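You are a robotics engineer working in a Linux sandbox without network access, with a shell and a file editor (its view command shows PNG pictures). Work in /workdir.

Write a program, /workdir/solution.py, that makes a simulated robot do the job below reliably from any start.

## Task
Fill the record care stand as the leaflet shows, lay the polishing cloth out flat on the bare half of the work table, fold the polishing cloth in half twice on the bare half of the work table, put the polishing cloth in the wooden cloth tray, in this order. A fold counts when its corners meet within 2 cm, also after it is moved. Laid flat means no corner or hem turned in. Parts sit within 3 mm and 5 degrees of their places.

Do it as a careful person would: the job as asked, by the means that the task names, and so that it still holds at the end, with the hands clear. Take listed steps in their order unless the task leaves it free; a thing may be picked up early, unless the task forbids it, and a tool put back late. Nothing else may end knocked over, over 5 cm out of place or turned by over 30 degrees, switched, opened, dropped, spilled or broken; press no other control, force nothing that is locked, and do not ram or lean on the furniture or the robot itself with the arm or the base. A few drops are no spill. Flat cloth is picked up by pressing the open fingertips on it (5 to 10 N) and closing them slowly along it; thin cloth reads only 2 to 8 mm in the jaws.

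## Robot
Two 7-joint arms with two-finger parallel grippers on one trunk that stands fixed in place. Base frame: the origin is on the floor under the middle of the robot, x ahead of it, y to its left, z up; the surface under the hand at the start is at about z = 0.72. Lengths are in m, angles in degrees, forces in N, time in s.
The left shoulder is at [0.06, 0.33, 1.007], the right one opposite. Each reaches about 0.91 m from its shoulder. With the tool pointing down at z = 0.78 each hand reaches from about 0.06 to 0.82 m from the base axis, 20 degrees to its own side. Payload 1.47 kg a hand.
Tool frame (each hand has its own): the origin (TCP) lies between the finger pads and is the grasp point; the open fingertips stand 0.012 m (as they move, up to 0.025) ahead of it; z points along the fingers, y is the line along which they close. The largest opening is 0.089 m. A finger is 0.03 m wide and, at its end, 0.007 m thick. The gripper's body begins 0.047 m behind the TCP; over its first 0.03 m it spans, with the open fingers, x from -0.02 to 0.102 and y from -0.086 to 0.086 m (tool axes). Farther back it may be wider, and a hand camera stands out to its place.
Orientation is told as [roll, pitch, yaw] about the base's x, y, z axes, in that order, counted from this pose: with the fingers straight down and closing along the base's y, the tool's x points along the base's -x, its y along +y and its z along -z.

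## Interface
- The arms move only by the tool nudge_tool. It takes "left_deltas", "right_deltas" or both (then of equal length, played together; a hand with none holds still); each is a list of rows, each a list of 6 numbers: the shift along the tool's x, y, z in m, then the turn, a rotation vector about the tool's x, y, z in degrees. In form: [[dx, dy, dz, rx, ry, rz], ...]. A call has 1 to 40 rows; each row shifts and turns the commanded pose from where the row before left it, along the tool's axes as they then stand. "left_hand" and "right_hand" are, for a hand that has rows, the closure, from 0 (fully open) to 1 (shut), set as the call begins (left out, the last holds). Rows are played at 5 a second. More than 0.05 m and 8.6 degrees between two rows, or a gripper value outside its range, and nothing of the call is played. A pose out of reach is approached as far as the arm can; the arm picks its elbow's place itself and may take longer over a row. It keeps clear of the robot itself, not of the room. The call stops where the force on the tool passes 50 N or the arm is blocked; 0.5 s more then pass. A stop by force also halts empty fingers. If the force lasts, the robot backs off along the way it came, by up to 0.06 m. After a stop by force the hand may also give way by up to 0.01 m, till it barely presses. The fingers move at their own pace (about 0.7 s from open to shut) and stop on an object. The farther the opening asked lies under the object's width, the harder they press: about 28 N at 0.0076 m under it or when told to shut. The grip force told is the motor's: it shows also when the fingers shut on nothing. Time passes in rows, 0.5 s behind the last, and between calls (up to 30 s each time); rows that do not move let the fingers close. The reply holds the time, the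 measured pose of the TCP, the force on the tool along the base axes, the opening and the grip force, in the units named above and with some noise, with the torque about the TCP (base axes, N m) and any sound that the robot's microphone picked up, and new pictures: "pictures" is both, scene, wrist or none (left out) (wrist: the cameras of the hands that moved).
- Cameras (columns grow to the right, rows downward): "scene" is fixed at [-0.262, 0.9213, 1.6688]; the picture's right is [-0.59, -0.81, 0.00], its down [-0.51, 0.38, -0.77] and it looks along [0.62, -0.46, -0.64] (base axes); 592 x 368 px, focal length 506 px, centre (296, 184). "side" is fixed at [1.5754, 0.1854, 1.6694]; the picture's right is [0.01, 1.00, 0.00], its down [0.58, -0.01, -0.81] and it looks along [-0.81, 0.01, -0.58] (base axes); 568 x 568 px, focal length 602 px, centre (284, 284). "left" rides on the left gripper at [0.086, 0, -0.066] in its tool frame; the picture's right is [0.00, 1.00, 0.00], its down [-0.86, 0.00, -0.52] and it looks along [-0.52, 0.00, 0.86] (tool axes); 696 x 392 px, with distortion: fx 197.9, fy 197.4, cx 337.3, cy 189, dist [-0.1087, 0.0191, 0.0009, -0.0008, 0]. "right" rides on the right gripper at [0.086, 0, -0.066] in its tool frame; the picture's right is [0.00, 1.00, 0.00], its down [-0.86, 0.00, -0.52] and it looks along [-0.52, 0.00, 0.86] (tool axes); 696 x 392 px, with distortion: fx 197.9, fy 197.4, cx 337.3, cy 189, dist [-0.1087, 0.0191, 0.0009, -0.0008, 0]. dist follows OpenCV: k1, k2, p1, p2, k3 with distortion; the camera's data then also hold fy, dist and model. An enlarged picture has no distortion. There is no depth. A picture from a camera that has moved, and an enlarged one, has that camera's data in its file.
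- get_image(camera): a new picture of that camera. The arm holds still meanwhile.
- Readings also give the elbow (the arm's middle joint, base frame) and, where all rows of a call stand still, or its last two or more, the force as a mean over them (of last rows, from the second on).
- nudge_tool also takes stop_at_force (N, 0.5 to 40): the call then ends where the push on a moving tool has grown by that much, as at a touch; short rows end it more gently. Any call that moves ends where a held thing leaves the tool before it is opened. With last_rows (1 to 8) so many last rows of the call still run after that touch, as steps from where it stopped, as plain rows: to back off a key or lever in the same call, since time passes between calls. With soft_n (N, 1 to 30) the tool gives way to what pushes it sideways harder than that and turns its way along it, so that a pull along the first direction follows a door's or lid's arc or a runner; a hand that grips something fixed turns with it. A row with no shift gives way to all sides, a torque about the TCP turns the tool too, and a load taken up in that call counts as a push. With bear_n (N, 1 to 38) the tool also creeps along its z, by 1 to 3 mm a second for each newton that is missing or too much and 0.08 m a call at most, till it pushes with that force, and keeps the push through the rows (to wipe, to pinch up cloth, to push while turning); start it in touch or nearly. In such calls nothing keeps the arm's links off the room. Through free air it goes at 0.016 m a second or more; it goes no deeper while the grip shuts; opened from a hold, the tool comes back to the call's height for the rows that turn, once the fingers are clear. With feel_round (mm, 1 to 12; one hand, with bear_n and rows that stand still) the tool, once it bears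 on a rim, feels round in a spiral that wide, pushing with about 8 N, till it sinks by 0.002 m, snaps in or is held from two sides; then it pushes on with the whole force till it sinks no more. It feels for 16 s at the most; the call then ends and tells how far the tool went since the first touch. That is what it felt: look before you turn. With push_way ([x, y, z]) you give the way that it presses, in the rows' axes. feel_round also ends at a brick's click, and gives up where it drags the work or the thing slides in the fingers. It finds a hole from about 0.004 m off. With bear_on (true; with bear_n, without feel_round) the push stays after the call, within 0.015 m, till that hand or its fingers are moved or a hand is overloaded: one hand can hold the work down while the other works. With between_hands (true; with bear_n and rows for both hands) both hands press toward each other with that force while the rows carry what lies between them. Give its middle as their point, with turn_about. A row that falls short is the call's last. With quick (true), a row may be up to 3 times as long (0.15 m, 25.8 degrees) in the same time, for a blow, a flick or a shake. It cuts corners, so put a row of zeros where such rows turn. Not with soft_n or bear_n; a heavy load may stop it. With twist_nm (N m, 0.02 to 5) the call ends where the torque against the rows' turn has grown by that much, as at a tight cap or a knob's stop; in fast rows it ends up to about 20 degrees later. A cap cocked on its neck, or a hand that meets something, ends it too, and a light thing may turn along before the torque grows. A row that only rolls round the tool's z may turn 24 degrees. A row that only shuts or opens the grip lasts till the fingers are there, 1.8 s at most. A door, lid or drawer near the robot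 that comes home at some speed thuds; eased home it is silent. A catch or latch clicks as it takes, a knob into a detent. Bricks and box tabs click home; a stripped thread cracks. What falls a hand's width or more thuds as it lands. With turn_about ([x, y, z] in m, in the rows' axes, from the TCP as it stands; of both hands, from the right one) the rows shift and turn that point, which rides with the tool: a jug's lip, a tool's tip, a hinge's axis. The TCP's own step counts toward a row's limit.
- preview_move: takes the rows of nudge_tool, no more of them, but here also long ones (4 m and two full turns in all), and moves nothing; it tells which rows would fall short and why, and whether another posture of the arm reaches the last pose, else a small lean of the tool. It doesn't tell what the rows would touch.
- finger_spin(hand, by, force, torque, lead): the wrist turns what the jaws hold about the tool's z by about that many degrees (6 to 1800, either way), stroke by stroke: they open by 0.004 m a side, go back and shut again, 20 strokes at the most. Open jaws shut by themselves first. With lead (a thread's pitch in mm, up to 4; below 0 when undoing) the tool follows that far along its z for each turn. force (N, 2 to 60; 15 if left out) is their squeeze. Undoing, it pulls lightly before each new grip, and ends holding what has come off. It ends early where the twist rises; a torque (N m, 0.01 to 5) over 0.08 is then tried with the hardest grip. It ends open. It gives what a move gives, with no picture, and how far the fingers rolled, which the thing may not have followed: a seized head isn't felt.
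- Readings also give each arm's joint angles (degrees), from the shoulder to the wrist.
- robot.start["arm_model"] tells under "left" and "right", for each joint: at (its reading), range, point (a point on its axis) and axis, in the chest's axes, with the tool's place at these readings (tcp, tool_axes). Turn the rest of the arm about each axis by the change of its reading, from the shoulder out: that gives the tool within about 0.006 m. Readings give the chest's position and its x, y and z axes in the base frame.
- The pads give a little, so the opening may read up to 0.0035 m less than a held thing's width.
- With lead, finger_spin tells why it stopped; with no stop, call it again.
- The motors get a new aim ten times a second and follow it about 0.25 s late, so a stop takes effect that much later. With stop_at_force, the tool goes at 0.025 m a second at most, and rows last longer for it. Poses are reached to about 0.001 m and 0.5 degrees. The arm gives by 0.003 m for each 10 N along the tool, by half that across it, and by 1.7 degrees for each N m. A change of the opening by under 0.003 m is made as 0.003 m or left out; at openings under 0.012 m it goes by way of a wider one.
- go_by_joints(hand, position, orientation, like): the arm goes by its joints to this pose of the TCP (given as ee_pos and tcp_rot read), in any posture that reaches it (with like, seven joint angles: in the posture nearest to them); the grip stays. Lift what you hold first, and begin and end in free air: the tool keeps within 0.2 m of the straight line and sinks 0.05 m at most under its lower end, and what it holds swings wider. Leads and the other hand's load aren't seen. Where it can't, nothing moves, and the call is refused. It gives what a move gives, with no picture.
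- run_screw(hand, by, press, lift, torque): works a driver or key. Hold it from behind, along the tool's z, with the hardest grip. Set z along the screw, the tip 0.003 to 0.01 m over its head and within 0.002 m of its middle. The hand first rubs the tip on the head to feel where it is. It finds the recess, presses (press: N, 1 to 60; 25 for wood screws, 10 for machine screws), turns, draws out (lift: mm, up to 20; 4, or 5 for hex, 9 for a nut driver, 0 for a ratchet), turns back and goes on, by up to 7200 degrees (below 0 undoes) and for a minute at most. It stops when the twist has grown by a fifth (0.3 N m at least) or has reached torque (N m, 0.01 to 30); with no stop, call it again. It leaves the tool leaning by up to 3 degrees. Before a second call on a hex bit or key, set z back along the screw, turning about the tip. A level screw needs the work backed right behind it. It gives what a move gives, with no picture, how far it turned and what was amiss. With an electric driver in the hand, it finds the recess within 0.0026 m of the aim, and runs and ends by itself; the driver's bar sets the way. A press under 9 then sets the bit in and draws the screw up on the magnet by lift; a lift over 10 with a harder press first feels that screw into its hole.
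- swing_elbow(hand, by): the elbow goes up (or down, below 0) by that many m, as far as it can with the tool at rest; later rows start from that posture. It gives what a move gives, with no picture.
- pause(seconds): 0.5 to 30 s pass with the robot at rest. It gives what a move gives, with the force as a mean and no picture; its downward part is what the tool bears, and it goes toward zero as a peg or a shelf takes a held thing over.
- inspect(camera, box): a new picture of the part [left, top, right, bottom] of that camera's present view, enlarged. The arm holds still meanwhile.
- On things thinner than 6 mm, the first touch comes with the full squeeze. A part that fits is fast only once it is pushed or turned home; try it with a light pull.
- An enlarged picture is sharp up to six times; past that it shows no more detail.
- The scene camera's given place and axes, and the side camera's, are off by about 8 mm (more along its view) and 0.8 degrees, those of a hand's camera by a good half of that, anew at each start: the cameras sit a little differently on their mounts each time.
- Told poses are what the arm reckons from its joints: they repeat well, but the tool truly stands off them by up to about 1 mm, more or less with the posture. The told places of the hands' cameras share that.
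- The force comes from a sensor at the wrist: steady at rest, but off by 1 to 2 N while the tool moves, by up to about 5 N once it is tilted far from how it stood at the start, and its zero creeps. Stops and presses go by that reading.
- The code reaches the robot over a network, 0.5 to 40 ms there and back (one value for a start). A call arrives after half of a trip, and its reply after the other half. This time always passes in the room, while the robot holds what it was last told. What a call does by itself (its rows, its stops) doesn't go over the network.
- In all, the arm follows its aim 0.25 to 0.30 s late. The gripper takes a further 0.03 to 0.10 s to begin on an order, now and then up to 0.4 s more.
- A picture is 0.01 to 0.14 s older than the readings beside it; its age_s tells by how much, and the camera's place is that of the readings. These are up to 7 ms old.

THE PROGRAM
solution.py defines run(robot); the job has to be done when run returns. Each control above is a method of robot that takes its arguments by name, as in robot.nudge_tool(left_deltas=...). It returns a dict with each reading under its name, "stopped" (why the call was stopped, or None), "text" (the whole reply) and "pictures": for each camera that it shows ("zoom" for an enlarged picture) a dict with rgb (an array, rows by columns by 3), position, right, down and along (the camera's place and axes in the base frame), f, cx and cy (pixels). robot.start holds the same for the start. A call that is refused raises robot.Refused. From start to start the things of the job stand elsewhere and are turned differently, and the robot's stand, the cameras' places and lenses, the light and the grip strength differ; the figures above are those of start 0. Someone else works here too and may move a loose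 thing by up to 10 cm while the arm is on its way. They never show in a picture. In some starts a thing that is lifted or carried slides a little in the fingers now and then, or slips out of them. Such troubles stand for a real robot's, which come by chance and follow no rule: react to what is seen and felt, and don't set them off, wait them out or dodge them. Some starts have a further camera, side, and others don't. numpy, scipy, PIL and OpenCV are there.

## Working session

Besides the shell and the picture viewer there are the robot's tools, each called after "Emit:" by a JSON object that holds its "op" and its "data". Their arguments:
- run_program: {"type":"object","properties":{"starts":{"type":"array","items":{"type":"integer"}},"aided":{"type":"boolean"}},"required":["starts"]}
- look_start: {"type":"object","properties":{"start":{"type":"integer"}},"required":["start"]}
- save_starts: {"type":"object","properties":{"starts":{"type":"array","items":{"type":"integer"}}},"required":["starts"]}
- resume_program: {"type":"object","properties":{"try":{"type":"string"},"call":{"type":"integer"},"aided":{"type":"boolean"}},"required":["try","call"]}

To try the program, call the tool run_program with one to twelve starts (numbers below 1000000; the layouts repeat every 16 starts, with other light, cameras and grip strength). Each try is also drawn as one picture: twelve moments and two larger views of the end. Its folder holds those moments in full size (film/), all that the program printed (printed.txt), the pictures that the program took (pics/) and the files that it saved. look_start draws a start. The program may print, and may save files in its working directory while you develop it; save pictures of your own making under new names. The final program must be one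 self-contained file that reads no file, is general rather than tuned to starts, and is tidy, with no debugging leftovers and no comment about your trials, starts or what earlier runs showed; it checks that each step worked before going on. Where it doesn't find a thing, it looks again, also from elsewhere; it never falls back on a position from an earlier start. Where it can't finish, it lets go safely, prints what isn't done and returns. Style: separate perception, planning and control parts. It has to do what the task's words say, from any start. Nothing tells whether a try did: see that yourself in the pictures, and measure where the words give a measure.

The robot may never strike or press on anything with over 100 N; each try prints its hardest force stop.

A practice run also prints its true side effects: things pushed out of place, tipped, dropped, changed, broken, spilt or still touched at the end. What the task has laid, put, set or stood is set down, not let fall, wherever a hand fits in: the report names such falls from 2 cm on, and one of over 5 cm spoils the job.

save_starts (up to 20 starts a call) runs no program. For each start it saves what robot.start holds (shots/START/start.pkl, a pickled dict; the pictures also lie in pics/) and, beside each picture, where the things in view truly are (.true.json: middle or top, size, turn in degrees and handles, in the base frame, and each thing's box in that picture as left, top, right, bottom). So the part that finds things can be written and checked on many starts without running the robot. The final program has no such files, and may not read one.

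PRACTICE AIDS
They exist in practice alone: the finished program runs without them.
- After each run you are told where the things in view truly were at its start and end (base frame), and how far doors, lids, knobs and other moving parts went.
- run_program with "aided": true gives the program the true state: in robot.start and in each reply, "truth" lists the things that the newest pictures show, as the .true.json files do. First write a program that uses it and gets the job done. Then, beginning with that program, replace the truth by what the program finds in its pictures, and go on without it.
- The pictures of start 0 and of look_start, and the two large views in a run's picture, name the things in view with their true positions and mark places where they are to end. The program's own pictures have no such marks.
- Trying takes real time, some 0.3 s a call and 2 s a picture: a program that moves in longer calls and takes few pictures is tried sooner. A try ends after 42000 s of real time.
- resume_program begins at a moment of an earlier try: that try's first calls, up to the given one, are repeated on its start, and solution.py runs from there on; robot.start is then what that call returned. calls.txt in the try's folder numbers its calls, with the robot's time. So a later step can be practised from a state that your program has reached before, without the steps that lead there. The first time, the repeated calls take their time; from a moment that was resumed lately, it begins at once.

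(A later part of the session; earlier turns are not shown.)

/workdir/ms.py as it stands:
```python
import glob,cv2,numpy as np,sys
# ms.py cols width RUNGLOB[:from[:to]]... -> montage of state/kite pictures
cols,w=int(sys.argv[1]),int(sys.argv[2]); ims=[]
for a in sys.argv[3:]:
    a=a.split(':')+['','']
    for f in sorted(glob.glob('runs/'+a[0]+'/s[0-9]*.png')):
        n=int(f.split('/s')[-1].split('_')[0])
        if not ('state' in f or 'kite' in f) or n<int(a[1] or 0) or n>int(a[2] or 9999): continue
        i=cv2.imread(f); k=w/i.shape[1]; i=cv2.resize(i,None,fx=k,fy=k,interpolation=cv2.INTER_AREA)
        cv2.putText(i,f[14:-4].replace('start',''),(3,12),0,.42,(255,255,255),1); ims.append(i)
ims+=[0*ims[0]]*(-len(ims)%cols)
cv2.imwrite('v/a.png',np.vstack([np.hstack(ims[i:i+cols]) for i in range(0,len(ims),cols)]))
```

```bash
cd /workdir && sed -n '/> fold_first/,/SEEN/p' runs/099_start101/log.txt | cut -c1-210 | head -24; echo; grep -v '^[0-9.]* #' runs/099_start99/log.txt | sed -n '/SEEN f0/,$p' | cut -c1-200 | head -40; python ms.py 5 320 099_start99:0:270 099_start101:277 099_start110:337
```

```text
343.5 > fold_first
348.3 #184 nudge 20 {'left_hand': 0.48, 'right_hand': 0.48} l [498.1 290.3 778.2] [-0.1 -0.3 90.3] gap 46.1 g0 F[-0.1  0.2  0.1] r [500.   29.2 778. ] [  0.4  -0.1 -89.5] gap 45.6 g0 F[0.  0.  0.3] 
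348.3 #185 look left
348.3   DISAGREE 0.0 cm2
349.2 #186 nudge 1  l [498.4 288.  773.1] [-0.2  0.2 90.3] gap 46.1 g0 F[0.  0.1 0.1] r [499.8  29.  773.2] [ -0.1  -0.2 -89.5] gap 45.6 g0 F[-0.1  0.   0.4] 
351.0 #187 nudge 6  l [497.5 288.2 747.6] [ 0.3  0.3 90.8] gap 46.1 g0 F[0.1 0.  0.1] r [500.1  28.5 747.1] [ -0.2   0.3 -89.5] gap 45.6 g0 F[-0.1  0.1  0.1] 
352.4 #188 nudge 2 {'bear_n': 10} l [500.1 287.  744.4] [ 0.1 -0.2 90.5] gap 46.3 g1 F[-1.3 -0.5 10.9] r [501.4  29.5 744.5] [  0.    0.2 -89.5] gap 46.1 g2 F[-1.4 -1.7 10.3] 
353.6 #189 nudge 3 {'bear_n': 10} l [500.3 287.  744.4] [ 0.2 -0.1 90.5] gap 46.1 g1 F[-0.6  0.   9.3] r [502.1  29.8 744.5] [ -0.3   0.1 -89.6] gap 46.3 g2 F[-1.2 -1.9 10.1] 
354.7 #190 nudge 3 {'bear_n': 10} l [500.1 287.  744.4] [ 0.2 -0.1 90.5] gap 46.1 g2 F[-0.1  0.2  9.1] r [502.1  29.8 744.5] [ -0.3   0.1 -89.6] gap 46.3 g2 F[-1.3 -1.8 10.1] 
355.9 #191 nudge 3 {'left_hand': 0.57, 'right_hand': 0.57, 'bear_n': 10} l [501.1 286.8 745.7] [ 0.  -0.1 90.5] gap 36.4 g2 F[-0.5 -0.1 11.2] r [503.   30.1 745.7] [ -0.1   0.3 -89.7] gap 34.9 g2 F[ 0.8 -0.1 10
357.0 #192 nudge 3 {'left_hand': 0.66, 'right_hand': 0.66, 'bear_n': 10} l [501.2 287.  746.5] [ 0.   0.  90.5] gap 27.2 g1 F[0.4 0.3 8.7] r [503.1  30.5 746.1] [ -0.1   0.3 -89.7] gap 28.4 g2 F[-0.1 -0.8 10.7]
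358.2 #193 nudge 3 {'left_hand': 0.75, 'right_hand': 0.75, 'bear_n': 10} l [499.6 286.9 746.7] [-0.2 -0.1 90.5] gap 19.6 g1 F[-0.7 -0.1  9.6] r [502.   30.9 746.4] [ -0.2   0.2 -89.8] gap 18.3 g0 F[-1.3 -1.4 11
359.3 #194 nudge 3 {'left_hand': 1.0, 'right_hand': 1.0, 'bear_n': 10} l [500.8 287.2 746.1] [ 0.   0.  90.4] gap 2.8 g5 F[0.3 0.  9. ] r [503.2  31.1 746. ] [ -0.3   0.2 -89.8] gap 2.0 g9 F[0.7 0.1 8.8] 
360.7 #195 nudge 4  l [497.7 287.9 765.6] [ 0.4  0.1 90.4] gap 2.4 g4 F[ 0.2 -0.5 -0.2] r [500.4  29.1 764.9] [ -0.8   0.1 -89.8] gap 2.0 g9 F[0.1 0.6 0. ] 
364.4 #196 nudge 16  l [281.1 289.8 903.4] [ 0.   0.  89.9] gap 2.4 g2 F[ 0.1 -0.2 -0.1] r [279.1  32.1 902.5] [  0.3   0.  -90.1] gap 2.0 g8 F[-0.2  0.4  0.1] 
368.6 #197 nudge 18  l [481.6 290.6 749.9] [-0.2 -0.2 89.9] gap 2.4 g3 F[-0.2  0.   0.1] r [479.5  32.5 748.9] [ -0.1   0.1 -90.5] gap 2.0 g9 F[-0.1  0.3  0.3] 
369.8 #198 nudge 2 {'left_hand': 0.8, 'right_hand': 0.8} l [481.6 290.7 749.9] [-0.2 -0.2 89.9] gap 18.3 g0 F[0.  0.1 0. ] r [479.5  32.6 748.9] [ -0.1   0.1 -90.4] gap 18.1 g0 F[-0.1  0.1  0.1] 
371.9 #199 nudge 8  l [512.1 289.8 746.3] [ 0.2  0.  89.4] gap 18.3 g0 F[ 0.1 -0.1  0.9] r [510.5  32.8 746.4] [ -0.1   0.1 -90.5] gap 18.1 g0 F[0.1 0.2 1.1] 
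373.5 #200 nudge 5  l [511.3 290.5 826. ] [ 0.2 -0.1 89.4] gap 18.3 g0 F[-0.2  0.1 -0.4] r [510.7  32.7 826.2] [ -0.1   0.1 -90.4] gap 18.1 g0 F[0.  0.  0.4] 
378.4 #201 nudge 22 {'left_hand': 1.0} l [ 480.1  161.3 1079.3] [-0.1 -3.3 -0.1] gap 0.0 g20 F[-0.1  0.1 -0.2] r [ 361.  -360.5 1050.9] [  0.1   0.  -49.9] gap 18.1 g0 F[-0.1  0.1  0.1] 
378.4 #202 look left
378.4   SEEN f1 area 0.50 [94.6  1.9] 0.0 sides [-3.  0. -3. -1.] [3. 2. 2. 2.] corners [ 3. -0. 10.  4.] excess [ 1.6 -2.8] uneven 0.059

197.1   SEEN f0 area 0.20 [126.5 178.3] -11.9 sides [134.  -6. -13. 178.] [256. 124. 166. 265.] corners [143.  -3. 184. 273.] faults [168.9  38.8 200.1 273.2] hem None [] skew 50.0
197.1   TRUE [[205, 37, 1], [267, -8, 5], [180, 97, 1], [79, 79, 1]] open 0.21 top 73 sides [132.  77. 137. 103.] MEET 207
200.6 > take_by
221.4 < SETBACK take_by the fingers don't hold the cloth
236.1   SEEN f0 area 0.22 [121.9 174.4] -9.6 sides [132.  -7. -11. 176.] [244. 125. 164. 247.] corners [144.  -4. 182. 258.] faults [164.8  37.3 193.5 257.8] hem None [] skew 67.3
236.1   TRUE [[205, 37, 1], [267, -8, 5], [180, 96, 1], [78, 76, 1]] open 0.22 top 64 sides [132.  77. 136. 104.] MEET 206
239.5 > take_by
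264.8   GAPS first [(0.0, 20), (2.7, 28)] 
275.3   NOTE area 0.38 held -10 hem None grip (array([ 129.9, -116. ]), 6)
275.3   TRUE [[50, -145, 1], [162, -83, 1], [179, -97, 1], [106, -300, 61]] open 0.34 top 66 sides [175. 128.  22. 224.] MEET 232
275.3 > spread_by
296.7   GAPS second [(2.0, 28), (2.7, 29)] 
315.4   NOTE area 0.46 held 13 hem None grip (array([163.2,  10.8]), 50)
315.4   TRUE [[234, 78, 3], [133, 124, 1], [129, -62, 1], [254, -91, 17]] open 0.5 top 33 sides [171. 111. 186. 130.] MEET 248
315.4 > spread_by
336.1   GAPS second [(1.5, 28), (2.7, 28)] 
362.3   SEEN f0 area 0.27 [195.  -28.9] 10.3 sides [194.   3. -17.   0.] [232. 175.  25. 211.] corners [195.  33.  11. 232.] faults [220.3  51.4  70.6 234.2] hem None [] skew -63.6
362.3   TRUE [[266, 35, 14], [239, 131, 1], [260, 35, 1], [247, -136, 3]] open 0.27 top 32 sides [172. 100.  98. 172.] MEET 267
365.8 > take_by
389.4 < SETBACK take_by the fingers don't hold the cloth
404.2   SEEN f0 area 0.28 [197.9 -36.4] 13.0 sides [190.  -8. -18.  -2.] [238. 169.  32. 219.] corners [189.  39.   5. 239.] faults [219.4  46.8  77.3 240.4] hem None [] skew -83.1
404.2   TRUE [[266, 37, 14], [239, 131, 1], [260, 35, 1], [251, -145, 2]] open 0.28 top 31 sides [183.  98.  98. 180.] MEET 276
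404.2 > loosen
404.2 > take_by
404.2 < SETBACK take_by the cloth is out of reach
404.2 < SETBACK loosen the cloth is out of reach
415.0   SEEN f0 area 0.28 [197.3 -37. ] 13.2 sides [189.  -7. -18.  -2.] [238. 168.  34. 219.] corners [188.  41.   4. 239.] faults [219.2  47.3  77.1 240.4] hem None [] skew -85.0
415.0   TRUE [[266, 37, 14], [239, 131, 1], [260, 35, 1], [251, -145, 2]] open 0.28 top 31 sides [183.  98.  98. 180.] MEET 276
418.4 > take_by
439.5   GAPS first [(0.0, 23), (2.4, 7)] 
450.7   NOTE area 0.29 held -12 hem None grip (array([ 188.8, -133.6]), -13)
450.7   TRUE [[169, -171, 15], [147, -54, 1], [121, -42, 9], [122, -317, 11]] open 0.28 top 64 sides [153. 120.  30. 275.] MEET 275
450.7 > spread_by
476.0   GAPS second [(2.0, 28), (2.4, 7)] 
495.9   NOTE area 0.62 held 27 hem 237 grip None
495.9   TRUE [[83, -113, 1], [96, 126, 10], [220, 148, 3], [273, -107, 22]] open 0.63 top 37 sides [191. 240. 126. 261.] MEET 294
503.4   SEEN f0 area 0.66 [246.5  37.6] -3.2 sides [-4. -4. 66. 38.] [ 22.  54. 100.  98.] corners [  2.  74. 113.  42.] faults [  2.8  81.2 113.1  43.4] hem (-4, 235) [] skew 19.1
503.4   TRUE [[83, -113, 1], [96, 126, 10], [220, 148, 3], [255, -105, 8]] open 0.64 top 37 sides [172. 240. 126. 255.] MEET 294
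503.4 > lift_by_near_hem
524.7   GAPS hem [(2.7, 8), (2.4, 4)] 
```

View /workdir/v/a.png

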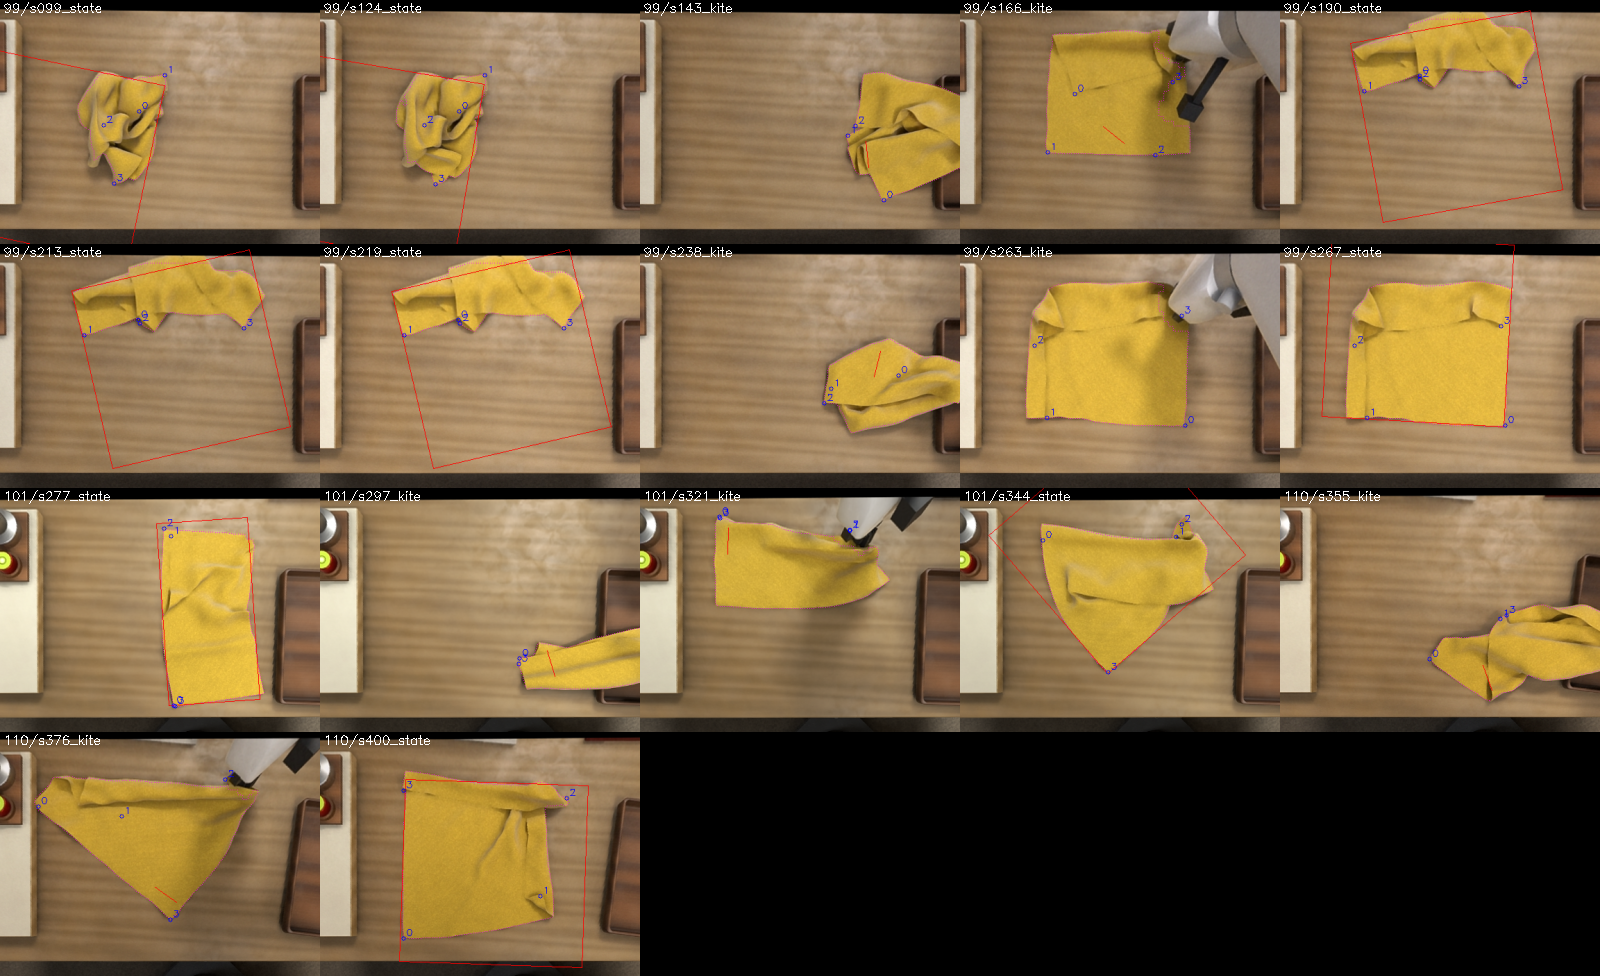

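```bash
cd /workdir; wc -l src/*.py; cat build.py; cat src/i_cloth.py
```

```text
    16 src/a_head.py
   204 src/b_geometry.py
   122 src/b_things.py
   334 src/c_edges.py
   167 src/d_cloth.py
   129 src/e_plan.py
   257 src/f_cloth.py
   113 src/g_control.py
   303 src/h_stand.py
   630 src/i_cloth.py
    23 src/z_run.py
  2298 total
import glob,sys
# build.py final | build.py [extra files...]
parts=[open(f).read().strip('\n') for f in sorted(glob.glob('/workdir/src/*.py'))]
text='\n\n\n'.join(parts)+'\n'
if sys.argv[1:]!=['final']:
    for f in sys.argv[1:]: text+='\n\n'+open(f).read()
    text+=open('/workdir/dbg.py').read()
open('/workdir/solution.py','w').write(text); compile(text,'solution.py','exec'); print(len(text.splitlines()),'lines')
# ======================================================================================
# The job, steps 2 to 4: the cloth
# ======================================================================================

BENCH_LOOKS = (([0.07, 0.0, 0.42], 0), ([0.20, 0.10, 0.33], 25), ([0.03, 0.14, 0.44], 10))
BENCH_MIDDLE = np.array([0.18, 0.0, 0.0])
BOTH = ("left", "right")
MOST_SPREADS = 3
ROUNDS = 90
PATIENCE = 1800


class Bench:
    """The bare strip of table between the board and the tray, and the hands' moves over it. Places are given
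    in its frame: from the middle of its near edge, x into the table, y to the left, z up from the top."""

    def __init__(self, rig, board):
        self.rig = rig
        self.board = board
        self.frame = Pose(at_height(board.world([-0.2, -0.33, 0]), TABLE_Z), board.axes)
        self.tray = None
        self.width = 0.0
        self.holding = set()
        self.free_torques = {}

    def survey(self):
        """Finds the table's edge and the tray, and centres the frame between the tray and the board."""
        for eye, yaw in BENCH_LOOKS:
            self.bring_camera(eye, [0.12, 0, 0], yaw)
            view = self.rig.look("left", self.frame.world([[x, y, 0] for x in (-0.08, 0.3) for y in (-0.5, 0.25)]))
            edge = find_table_edge(view, self.board)
            self.tray = edge and find_tray(view, edge)
            if self.tray:
                right, left = edge.local(self.tray.skin(0.05))[:, 1].max(), edge.local(self.board.skin(0.05))[:, 1].min()
                self.frame, self.width = edge.carrying(Pose([0, (left + right) / 2, 0])), left - right
                return
        raise Unfinished("the table's edge and the wooden cloth tray weren't found")

    def tray_lane(self):
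        """The tray's middle, with x pointing from the bare strip into the tray."""
        tray = self.frame.relative(self.tray)
        return Pose(tray.at, about_up(wrapped(heading(tray.axes[:, 0]), 90) - 90))

    # ---- looking ----

    def bring_camera(self, eye, target, yaw):
        pose = look_pose("left", self.frame.world(eye), self.frame.world(target), heading(self.frame.axes[:, 0]) + yaw)
        self.travel({"left": pose} if self.holding else {"left": pose, "right": RESTING["right"]}, 0.18, {"left": 0.0})

    def view(self, look, middle):
        """A view of the table about a middle, from one of the BENCH_LOOKS or from part of the way toward that middle."""
        eye, yaw = BENCH_LOOKS[look]
        self.bring_camera(eye + 0.45 * middle * LEFTWARD, middle + AHEAD * 0.02, yaw)
        return self.rig.look("left", self.frame.world(middle + [[x, y, 0] for x in (-0.21, 0.2) for y in (-0.27, 0.27)]))

    def follow_tray(self):
        """Brings the tray's place up to date."""
        view = self.rig.look("left", around(self.tray.at, 0.22))
        tray = fit_tray(view, self.tray) or find_tray(view, self.frame)
        if tray is None:
            self.survey()
        else:
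            self.tray = tray

    def obstacles(self):
        """What a hand has to keep off besides the table: the board with its load, and a hand that holds the cloth."""
        return [Body(LADEN_BOARD, self.board.at, self.board.axes), *map(self.rig.hand, self.holding)]

    # ---- moving ----

    def move(self, paths, *pace, **options):
        """Moves hands as the rig does. A hand that has let go may still be stopped by the cloth leaving it; it then goes on."""
        stopped = self.rig.move(paths, *pace, **options)
        if stopped and any(f"({side} hand): the held thing left" in stopped for side in set(paths) - self.holding):
            stopped = self.rig.move(paths, *pace, **options)
        if stopped:
            raise Setback(stopped)

    def tip(self, side):
        return self.frame.local(fingertips(self.rig.pose(side), self.rig.gap(side)))

    def travel(self, goals, height, gaps=None):
        """Takes hands to their goals, with the TCP at least so high over the table on the way."""
        paths = {}
        for side, goal in goals.items():
            ends = [within_reach(side, Pose(at_height(pose.at, max(pose.at[2], TABLE_Z + height)), pose.axes))
                    for pose in (self.rig.pose(side), goal)]
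            paths[side] = [ends[0], *(within_reach(side, pose) for pose in between(side, *ends)), goal]
        longest = max(map(len, paths.values()))
        self.move({side: [path[round(k * (len(path) - 1) / (longest - 1))] for k in range(longest)] for side, path in paths.items()},
                  0.22, gaps, 1)

    def rest(self, *sides):
        self.travel({side: RESTING[side] for side in sides}, 0.2)

    def lead(self, tracks, speed, stance=None, **options):
        """Leads the fingertips of each hand along its track, in a stance or else with the yaw that it has."""
        def axes(side, point):
            return self.frame.axes @ tool_axes(0, 0, stance[side]) if side in (stance or ()) else upright(side, self.rig.pose(side), point)

        return self.rig.move({side: [tip_pose(side, point, axes(side, point)) for point in self.frame.world(track)]
                              for side, track in tracks.items()}, speed, **options)

    def carry(self, tracks, speed, stance=None, **options):
        """Leads hands that hold the cloth, and makes sure that they still do."""
        stopped = self.lead(tracks, speed, stance, **options)
        if stopped:
            raise Setback(stopped)
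        self.check_hold()

    def check_hold(self):
        if any(self.rig.gap(side) < 0.00015 for side in self.holding):
            raise Setback("the fingers don't hold the cloth")

    def hover(self, poses, gap, clear=0.004, outline=None):
        """Brings the fingertips down to just over each hand's pose, making sure that the cloth still has its outline,
        and notes the torques that the hands feel there in free air."""
        over = {side: pose.shifted(UP * 0.035) for side, pose in poses.items()}
        if len(poses) == 2:
            room = max(0.26 - apart(*(pose.at for pose in poses.values())), 0) / 2 * self.frame.axes[:, 1]
            over = {side: pose.shifted(SIDES[side] * room) for side, pose in over.items()}
        self.travel(over, 0.09, dict.fromkeys(poses, gap))
        if outline and outline.disagreement(self.rig.look(next(iter(poses)))) > 0.001:
            raise Setback("the cloth has been moved")
        self.move({side: [pose.shifted(UP * 0.03)] for side, pose in poses.items()}, 0.07, rest=0)
        self.move({side: [pose.shifted(UP * clear)] for side, pose in poses.items()}, 0.07)
        self.free_torques.update({side: self.rig.torque(side) for side in poses})

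    def touch(self, poses, gap, force, clear=0.004):
        """Brings the fingertips down at each hand's pose till they bear on the cloth."""
        self.hover(poses, gap, clear)
        self.bear(list(poses), force)

    def bear(self, sides, force):
        for _ in range(10):
            self.rig.hold(sides, 2, bear_n=force)
            if all(self.rig.force(side)[2] > 0.5 * force for side in sides):
                if any(self.tip(side)[2] > 0.03 for side in sides):
                    break
                return
        raise Setback("the fingertips don't bear on the cloth")

    def imbalance(self, side):
        """The torque by which one fingertip bears more than the other."""
        return (self.rig.torque(side) - self.free_torques[side])[0]

    def level(self, sides, force, gap=None):
        """Rolls hands that bear on the cloth so that both fingertips press alike, while the fingers go to the opening gap."""
        rows = {side: [[0.0, 0.0, 0.0, float(np.clip(3.0 * self.imbalance(side), -0.7, 0.7)), 0.0, 0.0], [0.0] * 6, [0.0] * 6] for side in sides}
        self.rig.play(rows, None if gap is None else dict.fromkeys(sides, gap), bear_n=force)

    def bear_evenly(self, sides, force):
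        self.bear(sides, force)
        for _ in range(3):
            if max(abs(self.imbalance(side)) / self.rig.gap(side) for side in sides) < 0.15 * force:
                break
            self.level(sides, force)

    def gather(self, sides, opening, force=PINCH_FORCE, last_force=None):
        """Presses the open fingertips on the cloth and shuts them along it, step by step.
        Easing to a small last_force lets lower layers drop out of the ridge."""
        self.holding.update(sides)
        self.bear_evenly(sides, force)
        for gap in np.arange(opening - 0.008, 0.02, -0.008):
            self.level(sides, force, gap)
        if last_force:
            self.rig.hold(sides, 2, bear_n=last_force)
        self.level(sides, last_force or force, 0.0)
        self.check_hold()

    def firm_up(self, side, force, squeeze):
        """Shuts the fingers anew on the ridge that they have raised, if they don't squeeze it so hard."""
        for _ in range(2):
            if self.rig.grip(side) < squeeze:
                self.rig.hold([side], 1, bear_n=force)
            if self.rig.grip(side) >= squeeze:
                break
            for gap in (0.014, 0.0):
                self.rig.hold([side], 2, gap, bear_n=force)

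    def pinch(self, poses, opening, clear=0.004, outline=None, force=PINCH_FORCE, last_force=None, squeeze=2):
        """Pinches the cloth up at each hand's pose and lifts it a little."""
        self.hover(poses, opening, clear, outline)
        self.gather(list(poses), opening, force, last_force)
        for side in poses:
            self.firm_up(side, last_force or force, squeeze)
        self.move({side: [self.rig.pose(side).shifted(UP * 0.025)] for side in poses}, 0.08, rest=0)
        self.check_hold()

    def open(self, sides, gap):
        self.rig.hold(sides, 2, gap)
        self.holding.difference_update(sides)

    def let_go(self, sides, gap=0.04, sweep=(0, 0, 0)):
        """Opens the fingers where they are, sweeps them aside and lifts them out of the cloth."""
        self.open(sides, gap)
        paths = {}
        for side in sides:
            pose = self.rig.pose(side)
            tip = fingertips(pose) + self.frame.axes @ sweep
            paths[side] = [tip_pose(side, tip, pose.axes), tip_pose(side, tip + UP * 0.08, upright(side, pose, tip))]
        self.move(paths, 0.11, rest=0)

    def put_down(self):
        """Lays whatever the hands hold on the strip, and lets go of it there."""
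        if self.holding:
            middle = np.mean([self.tip(side) for side in self.holding], axis=0)
            if middle[2] < 0.04 and middle[0] > 0.03 and abs(middle[1]) < 0.2:
                track = np.array([at_height(middle, 0.012)])
            else:
                track = np.array([at_height(middle, max(middle[2], 0.06)), [0.27, 0, 0.06], [0.27, 0, 0.025]])
            self.lead({side: track + at_height(self.tip(side) - middle, 0) for side in self.holding}, 0.12, rest=1)
            self.let_go(list(self.holding))

    def rest_free_hands(self):
        """Takes each hand that holds nothing to its resting place, by the joints if its arm is in a tight posture."""
        for side in sorted(set(BOTH) - self.holding, key=lambda side: -self.tip(side)[2]):
            try:
                self.rest(side)
            except Setback:
                pose = self.rig.pose(side)
                self.move({side: [within_reach(side, Pose(at_height(pose.at, RESTING[side].at[2]), pose.axes))]}, 0.15)
                self.rig.take_posture(side, RESTING[side].at.tolist(), tool_yaw(RESTING[side].axes))

    def withdraw(self):
        """Lays down whatever the hands hold and takes them away, as far as that can be done."""
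        for step in (self.rest_free_hands, self.put_down, self.rest_free_hands):
            with contextlib.suppress(Setback, self.rig.robot.Refused):
                step()

    def press(self, points):
        """Presses each hand's shut fingers on the cloth at its point."""
        self.touch({side: press_pose(side, self.frame, np.array(point)) for side, point in points.items()}, 0.0, 4)

    def slide(self, points):
        """Slides each hand that presses on the cloth to its point."""
        self.move({side: [press_pose(side, self.frame, np.array(point))] for side, point in points.items()}, 0.07, rest=1, bear_n=4)

    def lift_off(self, sides):
        self.move({side: [within_reach(side, self.rig.pose(side).shifted(UP * 0.08))] for side in sides}, 0.17, rest=0)

    def shift_cloth(self, start, goal):
        """Presses the left hand's open fingers on the cloth and slides and turns it from one pose to another.
        It leaves the table's edge first, and goes sideways last."""
        turn = wrapped(heading(goal.axes[:, 0]) - heading(start.axes[:, 0]))
        shifts = (goal.at - start.at) * [[1, 0, 0], [1, 1, 0]] @ self.frame.axes.T
        pose = pinch_pose("left", self.frame.world(start.at), heading(self.frame.carrying(start).axes[:, 1]), 0.08, 175 - turn / 2)
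        if pose is None:
            raise Setback("the cloth is out of reach")
        self.touch({"left": pose}, 0.08, 5)
        pose = self.rig.pose("left")
        path = [Pose(pose.at + shift, about_up(share * turn) @ pose.axes) for shift, share in zip(shifts, (0.4, 1.0))]
        self.rig.move({"left": path}, 0.07, rest=1, bear_n=5)
        self.lift_off(["left"])


class ClothWork:
    """Lays the cloth flat, folds it twice and puts it in the tray."""

    def __init__(self, rig, bench):
        self.rig = rig
        self.bench = bench
        self.folds = 0
        self.crease = 0.0
        self.is_put = False
        self.remedies = []
        self.setbacks = 0
        self.spreads = 0
        self.tail = -AHEAD

    def observe(self, looks=(0,), middle=BENCH_MIDDLE):
        views = [self.bench.view(look, middle) for look in looks]
        return Outline(views, self.bench.frame, middle + UP * (0.0015 + 0.0025 * self.folds))

    def find_cloth(self):
        """The cloth's outline, on the bare strip or in the tray, from one place after another."""
        middles = [BENCH_MIDDLE, at_height(self.bench.tray_lane().at, TRAY_FLOOR)]
        for look in range(len(BENCH_LOOKS)):
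            for middle in middles[::-1] if self.is_put else middles:
                outline = self.observe((look,), middle)
                if outline.area > 0.005:
                    return outline
        raise Unfinished("the polishing cloth isn't to be seen")
< truncated lines 305-380 >
..._grips(self.observe((0, 1), outline.middle), bench.tray_lane(), self.tail), clear, **forces)
        self.tail = -AHEAD
        self.trail([[0.15, -0.2, 0.1], [0.15, -0.31, 0.05]])
        outline = self.observe_held()
        grip = shoulder_grip(outline, bench.tip("right"), range(-45, 46))
        self.note(outline, grip)
        if grip is None:
            bench.rest("left")
            self.lay_out()
            return
        self.spread_by(grip)
        outline, held = self.observe_held(), bench.tip("right")
        grip = None if open_hem(outline) else shoulder_grip(outline, held, range(10, 100)) or shoulder_grip(outline, held, range(-70, -10))
        self.note(outline, grip)
        if grip is not None:
            self.spread_by(grip)
        bench.let_go(["right"])

    def unfold(self, outline):
        """Begins anew with cloth that isn't folded neatly, from the free corner of its top layer."""
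        self.tail = fit_oblong(outline, SIZES[self.folds], self.crease).axes @ (LEFTWARD - AHEAD)
        self.folds, self.is_put, self.remedies, self.spreads = 0, False, [], 1
        self.spread(outline, 0.013, force=8, last_force=3)

    def turn_over(self, pinches, stance):
        """Lifts the cloth by its near hem and lays it on its other face, combing it over the table's edge."""
        self.bench.pinch(pinches, CREASE_OPENING, force=8)
        self.carry_both([at_height(self.midway(), 0.06), [0.1, 0, 0.27], [-0.05, 0, 0.27], [-0.05, 0, 0.15], [0.04, 0, 0.06],
                         [0.27, 0, 0.025], [0.285, 0, 0.015]], self.span() - 0.002, 0.15, stance)
        self.bench.let_go(BOTH)

    def lift_by_near_hem(self, outline, pinches, stance):
        """Lifts the cloth by its near hem till it hangs free, and lays it down again."""
        self.bench.pinch(pinches, CREASE_OPENING, force=8)
        self.peek('hem')
        self.carry_both([self.midway() + [0.01, 0, 0.03], [0.2, 0, 0.2], [0.27, 0, 0.275]], self.span() - 0.002, 0.15, stance)
        self.lay_down(outline, stance)

    def swing_round(self, outline, pinches):
        """Lifts the cloth by its right hem, swings that round to where the near hem was, and lays the cloth down again."""
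        bench = self.bench
        bench.pinch({"left": pinches["left"]}, CREASE_OPENING, force=8)
        bench.move({"left": [leaning_back("left", self.rig.pose("left"), 25)]}, 0.1, rest=0)
        bench.pinch({"right": pinches["right"]}, CREASE_OPENING, force=8)
        self.peek('hem')
        span = self.span() - 0.002
        for turn, middle in ((60, [0.17, -0.08, 0.12]), (30, [0.18, -0.04, 0.22]), (0, [0.27, 0, 0.275])):
            bench.carry({side: [middle + sign * span / 2 * about_up(turn)[:, 1]] for side, sign in SIDES.items()},
                        0.17, {side: yaw + turn for side, yaw in NARROW.items()}, rest=0)
        self.lay_down(outline, NARROW)

    def lay_down(self, outline, stance):
        """Lays the hanging cloth down toward the robot till the hem in the hands hangs over the table's edge.
        One hand after the other lets go and presses on the far part, and then both draw the hem back over the edge."""
        bench = self.bench
        span = self.stretch(stance) if self.span() < 0.25 else self.span()
        self.carry_both([[0.325, 0, 0.278]], span, 0.15, stance)
        self.carry_both([[0.32, 0, 0.256], [0.285, 0, 0.236], [0.245, 0, 0.22], [0.205, 0, 0.198], [0.08, 0, 0.078], [0.02, 0, 0.05],
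                         [-0.022, 0, 0.046], [-0.02, 0, 0.02], [-0.014, 0, 0.008]], span, 0.12, stance)
        for side, sign in SIDES.items():
            bench.let_go([side], 0.03, [-0.012, 0, 0])
            bench.press({side: [0.14, sign * 0.13, 0]})
            if bench.holding and outline.later_share(self.rig.look(side), fingertips(self.rig.pose(side))) < 0.6:
                raise Setback("too little of the cloth lies on the table")
        bench.slide({side: [0.262, sign * 0.13, 0] for side, sign in SIDES.items()})
        bench.lift_off(BOTH)

    def pull_in(self, outline):
        """Slides cloth that hangs over the table's edge onto the table."""
        start = outline.centre + AHEAD * 0.04
        self.bench.press({"left": start})
        self.bench.slide({"left": [start[0] + np.clip(0.33 - outline.points[:, 0].max(), 0.02, 0.08), 0, 0]})
        self.bench.lift_off(["left"])

    def smooth(self, outline, square):
        """Slides the near hem over the table's edge, which opens what is tucked under there. Then one hand after
        the other goes to a far corner, and both draw these corners apart and pull the cloth back by them."""
        bench, points = self.bench, square.local(outline.points)
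        near = points[:, 0].min()
        slid = Pose([-0.055 - near, 0, 0])
        holds = {side: [near + 0.085, sign * 0.13, 0] for side, sign in SIDES.items()}
        bench.press({side: square.world(hold) for side, hold in holds.items()})
        bench.slide({side: slid.world(hold) for side, hold in holds.items()})
        corners = {side: slid.world(points[(points @ [1, sign, 0]).argmax()] - [0.012, sign * 0.002, 0]) for side, sign in SIDES.items()}
        for side in BOTH:
            bench.press({side: corners[side]})
        self.peek('corners')
        for pull in (0, 0.322 - max(corner[0] for corner in corners.values())):
            bench.slide({side: [corners[side][0] + pull, sign * (HALF + 0.001), 0] for side, sign in SIDES.items()})
        bench.lift_off(BOTH)

    def wipe(self, square, corner):
        """Holds the cloth down with one hand, and wipes outward over one of its CORNERS with the other."""
        bench = self.bench
        side, other = BOTH if corner[1] > 0 else BOTH[::-1]
        start, end = (press_pose(side, bench.frame, square.world(corner * place)) for place in (HALF - 0.06, HALF + 0.012))
        bench.press({other: square.world([0, -0.14 * corner[1], 0])})
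        bench.hover({side: start}, 0.0)
        bench.move({side: [end.shifted(UP * 0.003)]}, 0.05, rest=0)
        bench.lift_off(BOTH)

    def flatten(self, outline, square):
        """Applies the first suitable remedy for which the hands find a hold. Failing that, it spreads the cloth anew."""
        near, side = near_pinches(self.bench.frame, outline), side_pinches(self.bench.frame, outline)
        steps = {"pull": partial(self.pull_in, outline),
                 "smooth": partial(self.smooth, outline, square),
                 "wipe": partial(self.wipe, square, CORNERS[faults(outline, square).argmax()]),
                 "lift": near and partial(self.lift_by_near_hem, outline, *near),
                 "turn": near and partial(self.turn_over, *near),
                 "swing": side and partial(self.swing_round, outline, side)}
        remedy = next(filter(steps.get, suitable_remedies(outline, square, self.remedies)), None)
        if remedy:
            self.remedies.append(remedy)
            steps[remedy]()
        elif self.spreads >= MOST_SPREADS:
            self.remedies, self.spreads = [], 0
            self.loosen(outline)
        else:
            self.remedies, self.spreads = [], self.spreads + 1
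            self.spread(outline)

    # ---- folding ----

    def fold_first(self, outline, pinches):
        """Lifts the cloth by its middle line, so that it hangs in half, and combs it over the table's edge as it lays it down."""
        bench = self.bench
        bench.pinch(pinches, CREASE_OPENING, outline=outline)
        span = self.span() - 0.001
        self.carry_both([at_height(self.midway(), 0.06), at_height(self.midway(), 0.16), [-0.04, 0, 0.16]], span, 0.15, WIDE)
        self.carry_both([[-0.04, 0, 0.06], [0.0, 0, 0.03], [0.05, 0, 0.012], [0.16, 0, 0.005]], span, 0.12, WIDE)
        bench.open(BOTH, 0.018)
        self.folds, self.crease, self.remedies = 1, 0.0, []
        self.carry_both([[0.165, 0, 0.014], [0.183, 0, 0.012], [0.191, 0, 0.0015]], span, 0.06, WIDE)
        bench.lift_off(BOTH)

    def straighten(self, strip):
        """Draws the folded strip along by one end, which takes waves out of it."""
        self.remedies.append("straighten")
        self.bench.press({"left": strip.world(LEFTWARD * (HALF - 0.04))})
        self.bench.slide({"left": strip.world(LEFTWARD * (HALF - 0.01))})
        self.bench.lift_off(["left"])

    def fold_second(self, outline, strip):
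        """Folds the strip in the same way. The right hand pinches the first crease, which has both layers, and draws the
        strip along by it. That raises a ridge of both layers right across, which the left hand takes at the hems."""
        bench = self.bench
        line = bench.frame.carrying(strip).carrying(Pose(np.zeros(3), about_up(90)))
        over_hems = close_pinch("left", line, 0.068, 0.0).shifted(UP * 0.012)
        bench.hover({"left": over_hems, "right": close_pinch("right", line, -0.07, CREASE_OPENING)}, CREASE_OPENING, outline=outline)
        bench.gather(["right"], CREASE_OPENING, 15)
        self.peek('ridge')
        over_crease = close_pinch("right", line, -0.07, 0.0).shifted(UP * 0.02)
        for draw in np.outer((0.0, -RIDGE_DRAW), line.axes[:, 1]):
            bench.move({"left": [over_hems.shifted(draw)], "right": [over_crease.shifted(draw)]}, 0.05, {"left": 0.07}, rest=1)
        bench.check_hold()
        self.peek('drawn')
        bench.holding.add("left")
        self.rig.hold(["left"], 3, 0.0)
        self.peek('pinched')
        bench.check_hold()
        span, middle, lane = self.span() - 0.001, at_height(self.midway(), 0), -0.095 * LEFTWARD
        self.carry_both([middle + UP * 0.06, middle + UP * 0.15, lane + [-0.04, 0, 0.15]], span, 0.15, CLOSE, 0.006)
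        self.carry_both(lane + [[-0.04, 0, 0.06], [0.0, 0, 0.035], [0.05, 0, 0.02], [0.15, 0, 0.016]], span, 0.12, CLOSE, 0.006)
        bench.open(BOTH, 0.018)
        self.folds, self.crease, self.remedies = 2, 0.0, []
        self.carry_both([self.midway() + UP * 0.06], span, 0.15, CLOSE)
        self.carry_both([self.midway() + UP * 0.04], 0.28, 0.2, CLOSE)

    def take_crease(self, outline, packet):
        """Takes the twice folded cloth with the right hand by the middle of its last crease."""
        bench = self.bench
        bench.rest("left")
        bench.hover({"right": bench.frame.carrying(crease_pinch(packet))}, EDGE_OPENING, 0.005, outline)
        bench.bear(["right"], 5)
        bench.holding.add("right")
        for gap in (EDGE_OPENING - 0.012, 0.0):
            self.rig.hold(["right"], 2, gap, bear_n=5)
        self.peek('taken')
        if not 0.0013 < self.rig.gap("right") < 0.008:
            bench.let_go(["right"], EDGE_OPENING)
            raise Setback("the fingers haven't taken the crease")

    def settle(self, outline, packet):
        """Lifts the twice folded cloth by its last crease and draws it along, which brings its layers in line."""
        self.remedies.append("settle")
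        self.take_crease(outline, packet)
        track = at_height(self.bench.tip("right"), 0) + [[0.0, 0, 0.03], [0.0, 0, 0.06], [0.05, 0, 0.05], [0.08, 0, 0.02], [0.09, 0, 0.008]]
        self.bench.carry({"right": track}, 0.08)
        self.bench.let_go(["right"], 0.024)

    def shift(self, pose, goal):
        self.bench.shift_cloth(pose, goal)
        self.crease = heading(goal.axes[:, 0])

    # ---- putting away ----

    def put_away(self, outline, packet):
        """Takes the folded cloth by its last crease and draws it over the rim into the tray."""
        bench, tray = self.bench, self.bench.tray_lane()
        self.take_crease(outline, packet)
        rim, end, stance = -TRAY_ROOM / 2, HALF / 2 - 0.014, heading(tray.axes[:, 0]) - 90
        track = [[rim - 0.015, 0, 0.045], [rim + 0.03, 0, 0.045], [0, 0, 0.03], [end - 0.003, 0, 0.018], [end, 0, 0.012]]
        bench.carry({"right": [bench.tip("right") + 0.012 * packet.axes[:, 0] + UP * 0.025, *tray.world(track)]}, 0.08, {"right": stance})
        self.is_put = True
        bench.let_go(["right"], 0.024)

    # ---- the order of things ----

    def go_on_unfolded(self, outline):
        """Folds the cloth if it lies flat. The weave has a skew, and the slack that comes of it has to end up
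        under the folded cloth, so cloth that is skewed to the left is swung round first."""
        square = fit_oblong(outline, SIZES[0])
        middle = paired_pinches(self.bench.frame, square, CLOTH_SIDE - 2 * SIDE_INSET, WIDE)
        side = skew(outline, square) > MOST_SKEW and self.remedies.count("swing") < 3 and side_pinches(self.bench.frame, outline)
        if not middle or faults(outline, square).max() > FLAT_WITHIN:
            self.flatten(outline, square)
        elif side:
            self.remedies.append("swing")
            self.swing_round(outline, side)
        else:
            self.fold_first(outline, middle)

    def go_on_folded_once(self, outline):
        strip, goal = find_folded(outline, 1, self.crease), Pose([HALF + 0.018, -0.04, 0], about_up(-90))
        if strip is None and not self.remedies and abs(outline.area / CLOTH_SIDE ** 2 - 0.5) < 0.04:
            self.straighten(fit_oblong(outline, SIZES[1], self.crease))
        elif strip is None:
            self.unfold(outline)
        elif lies_at(strip, goal, 0.015, 4):
            self.fold_second(outline, strip)
        else:
            self.shift(strip, goal)

    def go_on_folded_twice(self, outline):
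        packet = find_folded(outline, 2, self.crease)
        goal = self.bench.tray_lane().carrying(Pose([-(TRAY_ROOM + HALF) / 2 - 0.04, 0, 0]))
        if packet is None or self.is_put:
            self.unfold(outline)
        elif not self.remedies:
            self.settle(outline, packet)
        elif lies_at(packet, goal, 0.015, 6):
            self.put_away(outline, packet)
        else:
            self.shift(packet, goal)

    def take_next_step(self):
        """Looks how the cloth lies and takes the step that is due. Returns whether all is done."""
        outline = self.find_cloth()
        self.report(outline)
        if self.folds == 2:
            self.bench.follow_tray()
            if lies_in_tray(outline, self.bench.tray_lane()):
                return True
        (self.go_on_unfolded, self.go_on_folded_once, self.go_on_folded_twice)[self.folds](outline)
        return False

    def finish(self):
        """Takes step after step. It gives up on cloth that isn't flat after PATIENCE seconds."""
        self.bench.survey()
        trouble, deadline = "the cloth doesn't come to lie as it should", self.rig.time + PATIENCE
        for _ in range(ROUNDS):
            if not self.folds and self.rig.time > deadline:
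                break
            try:
                if self.take_next_step():
                    return
                self.setbacks = 0
            except Setback as setback:
                trouble = str(setback)
                self.setbacks += 1
                self.bench.withdraw()
        raise Unfinished(trouble)
```

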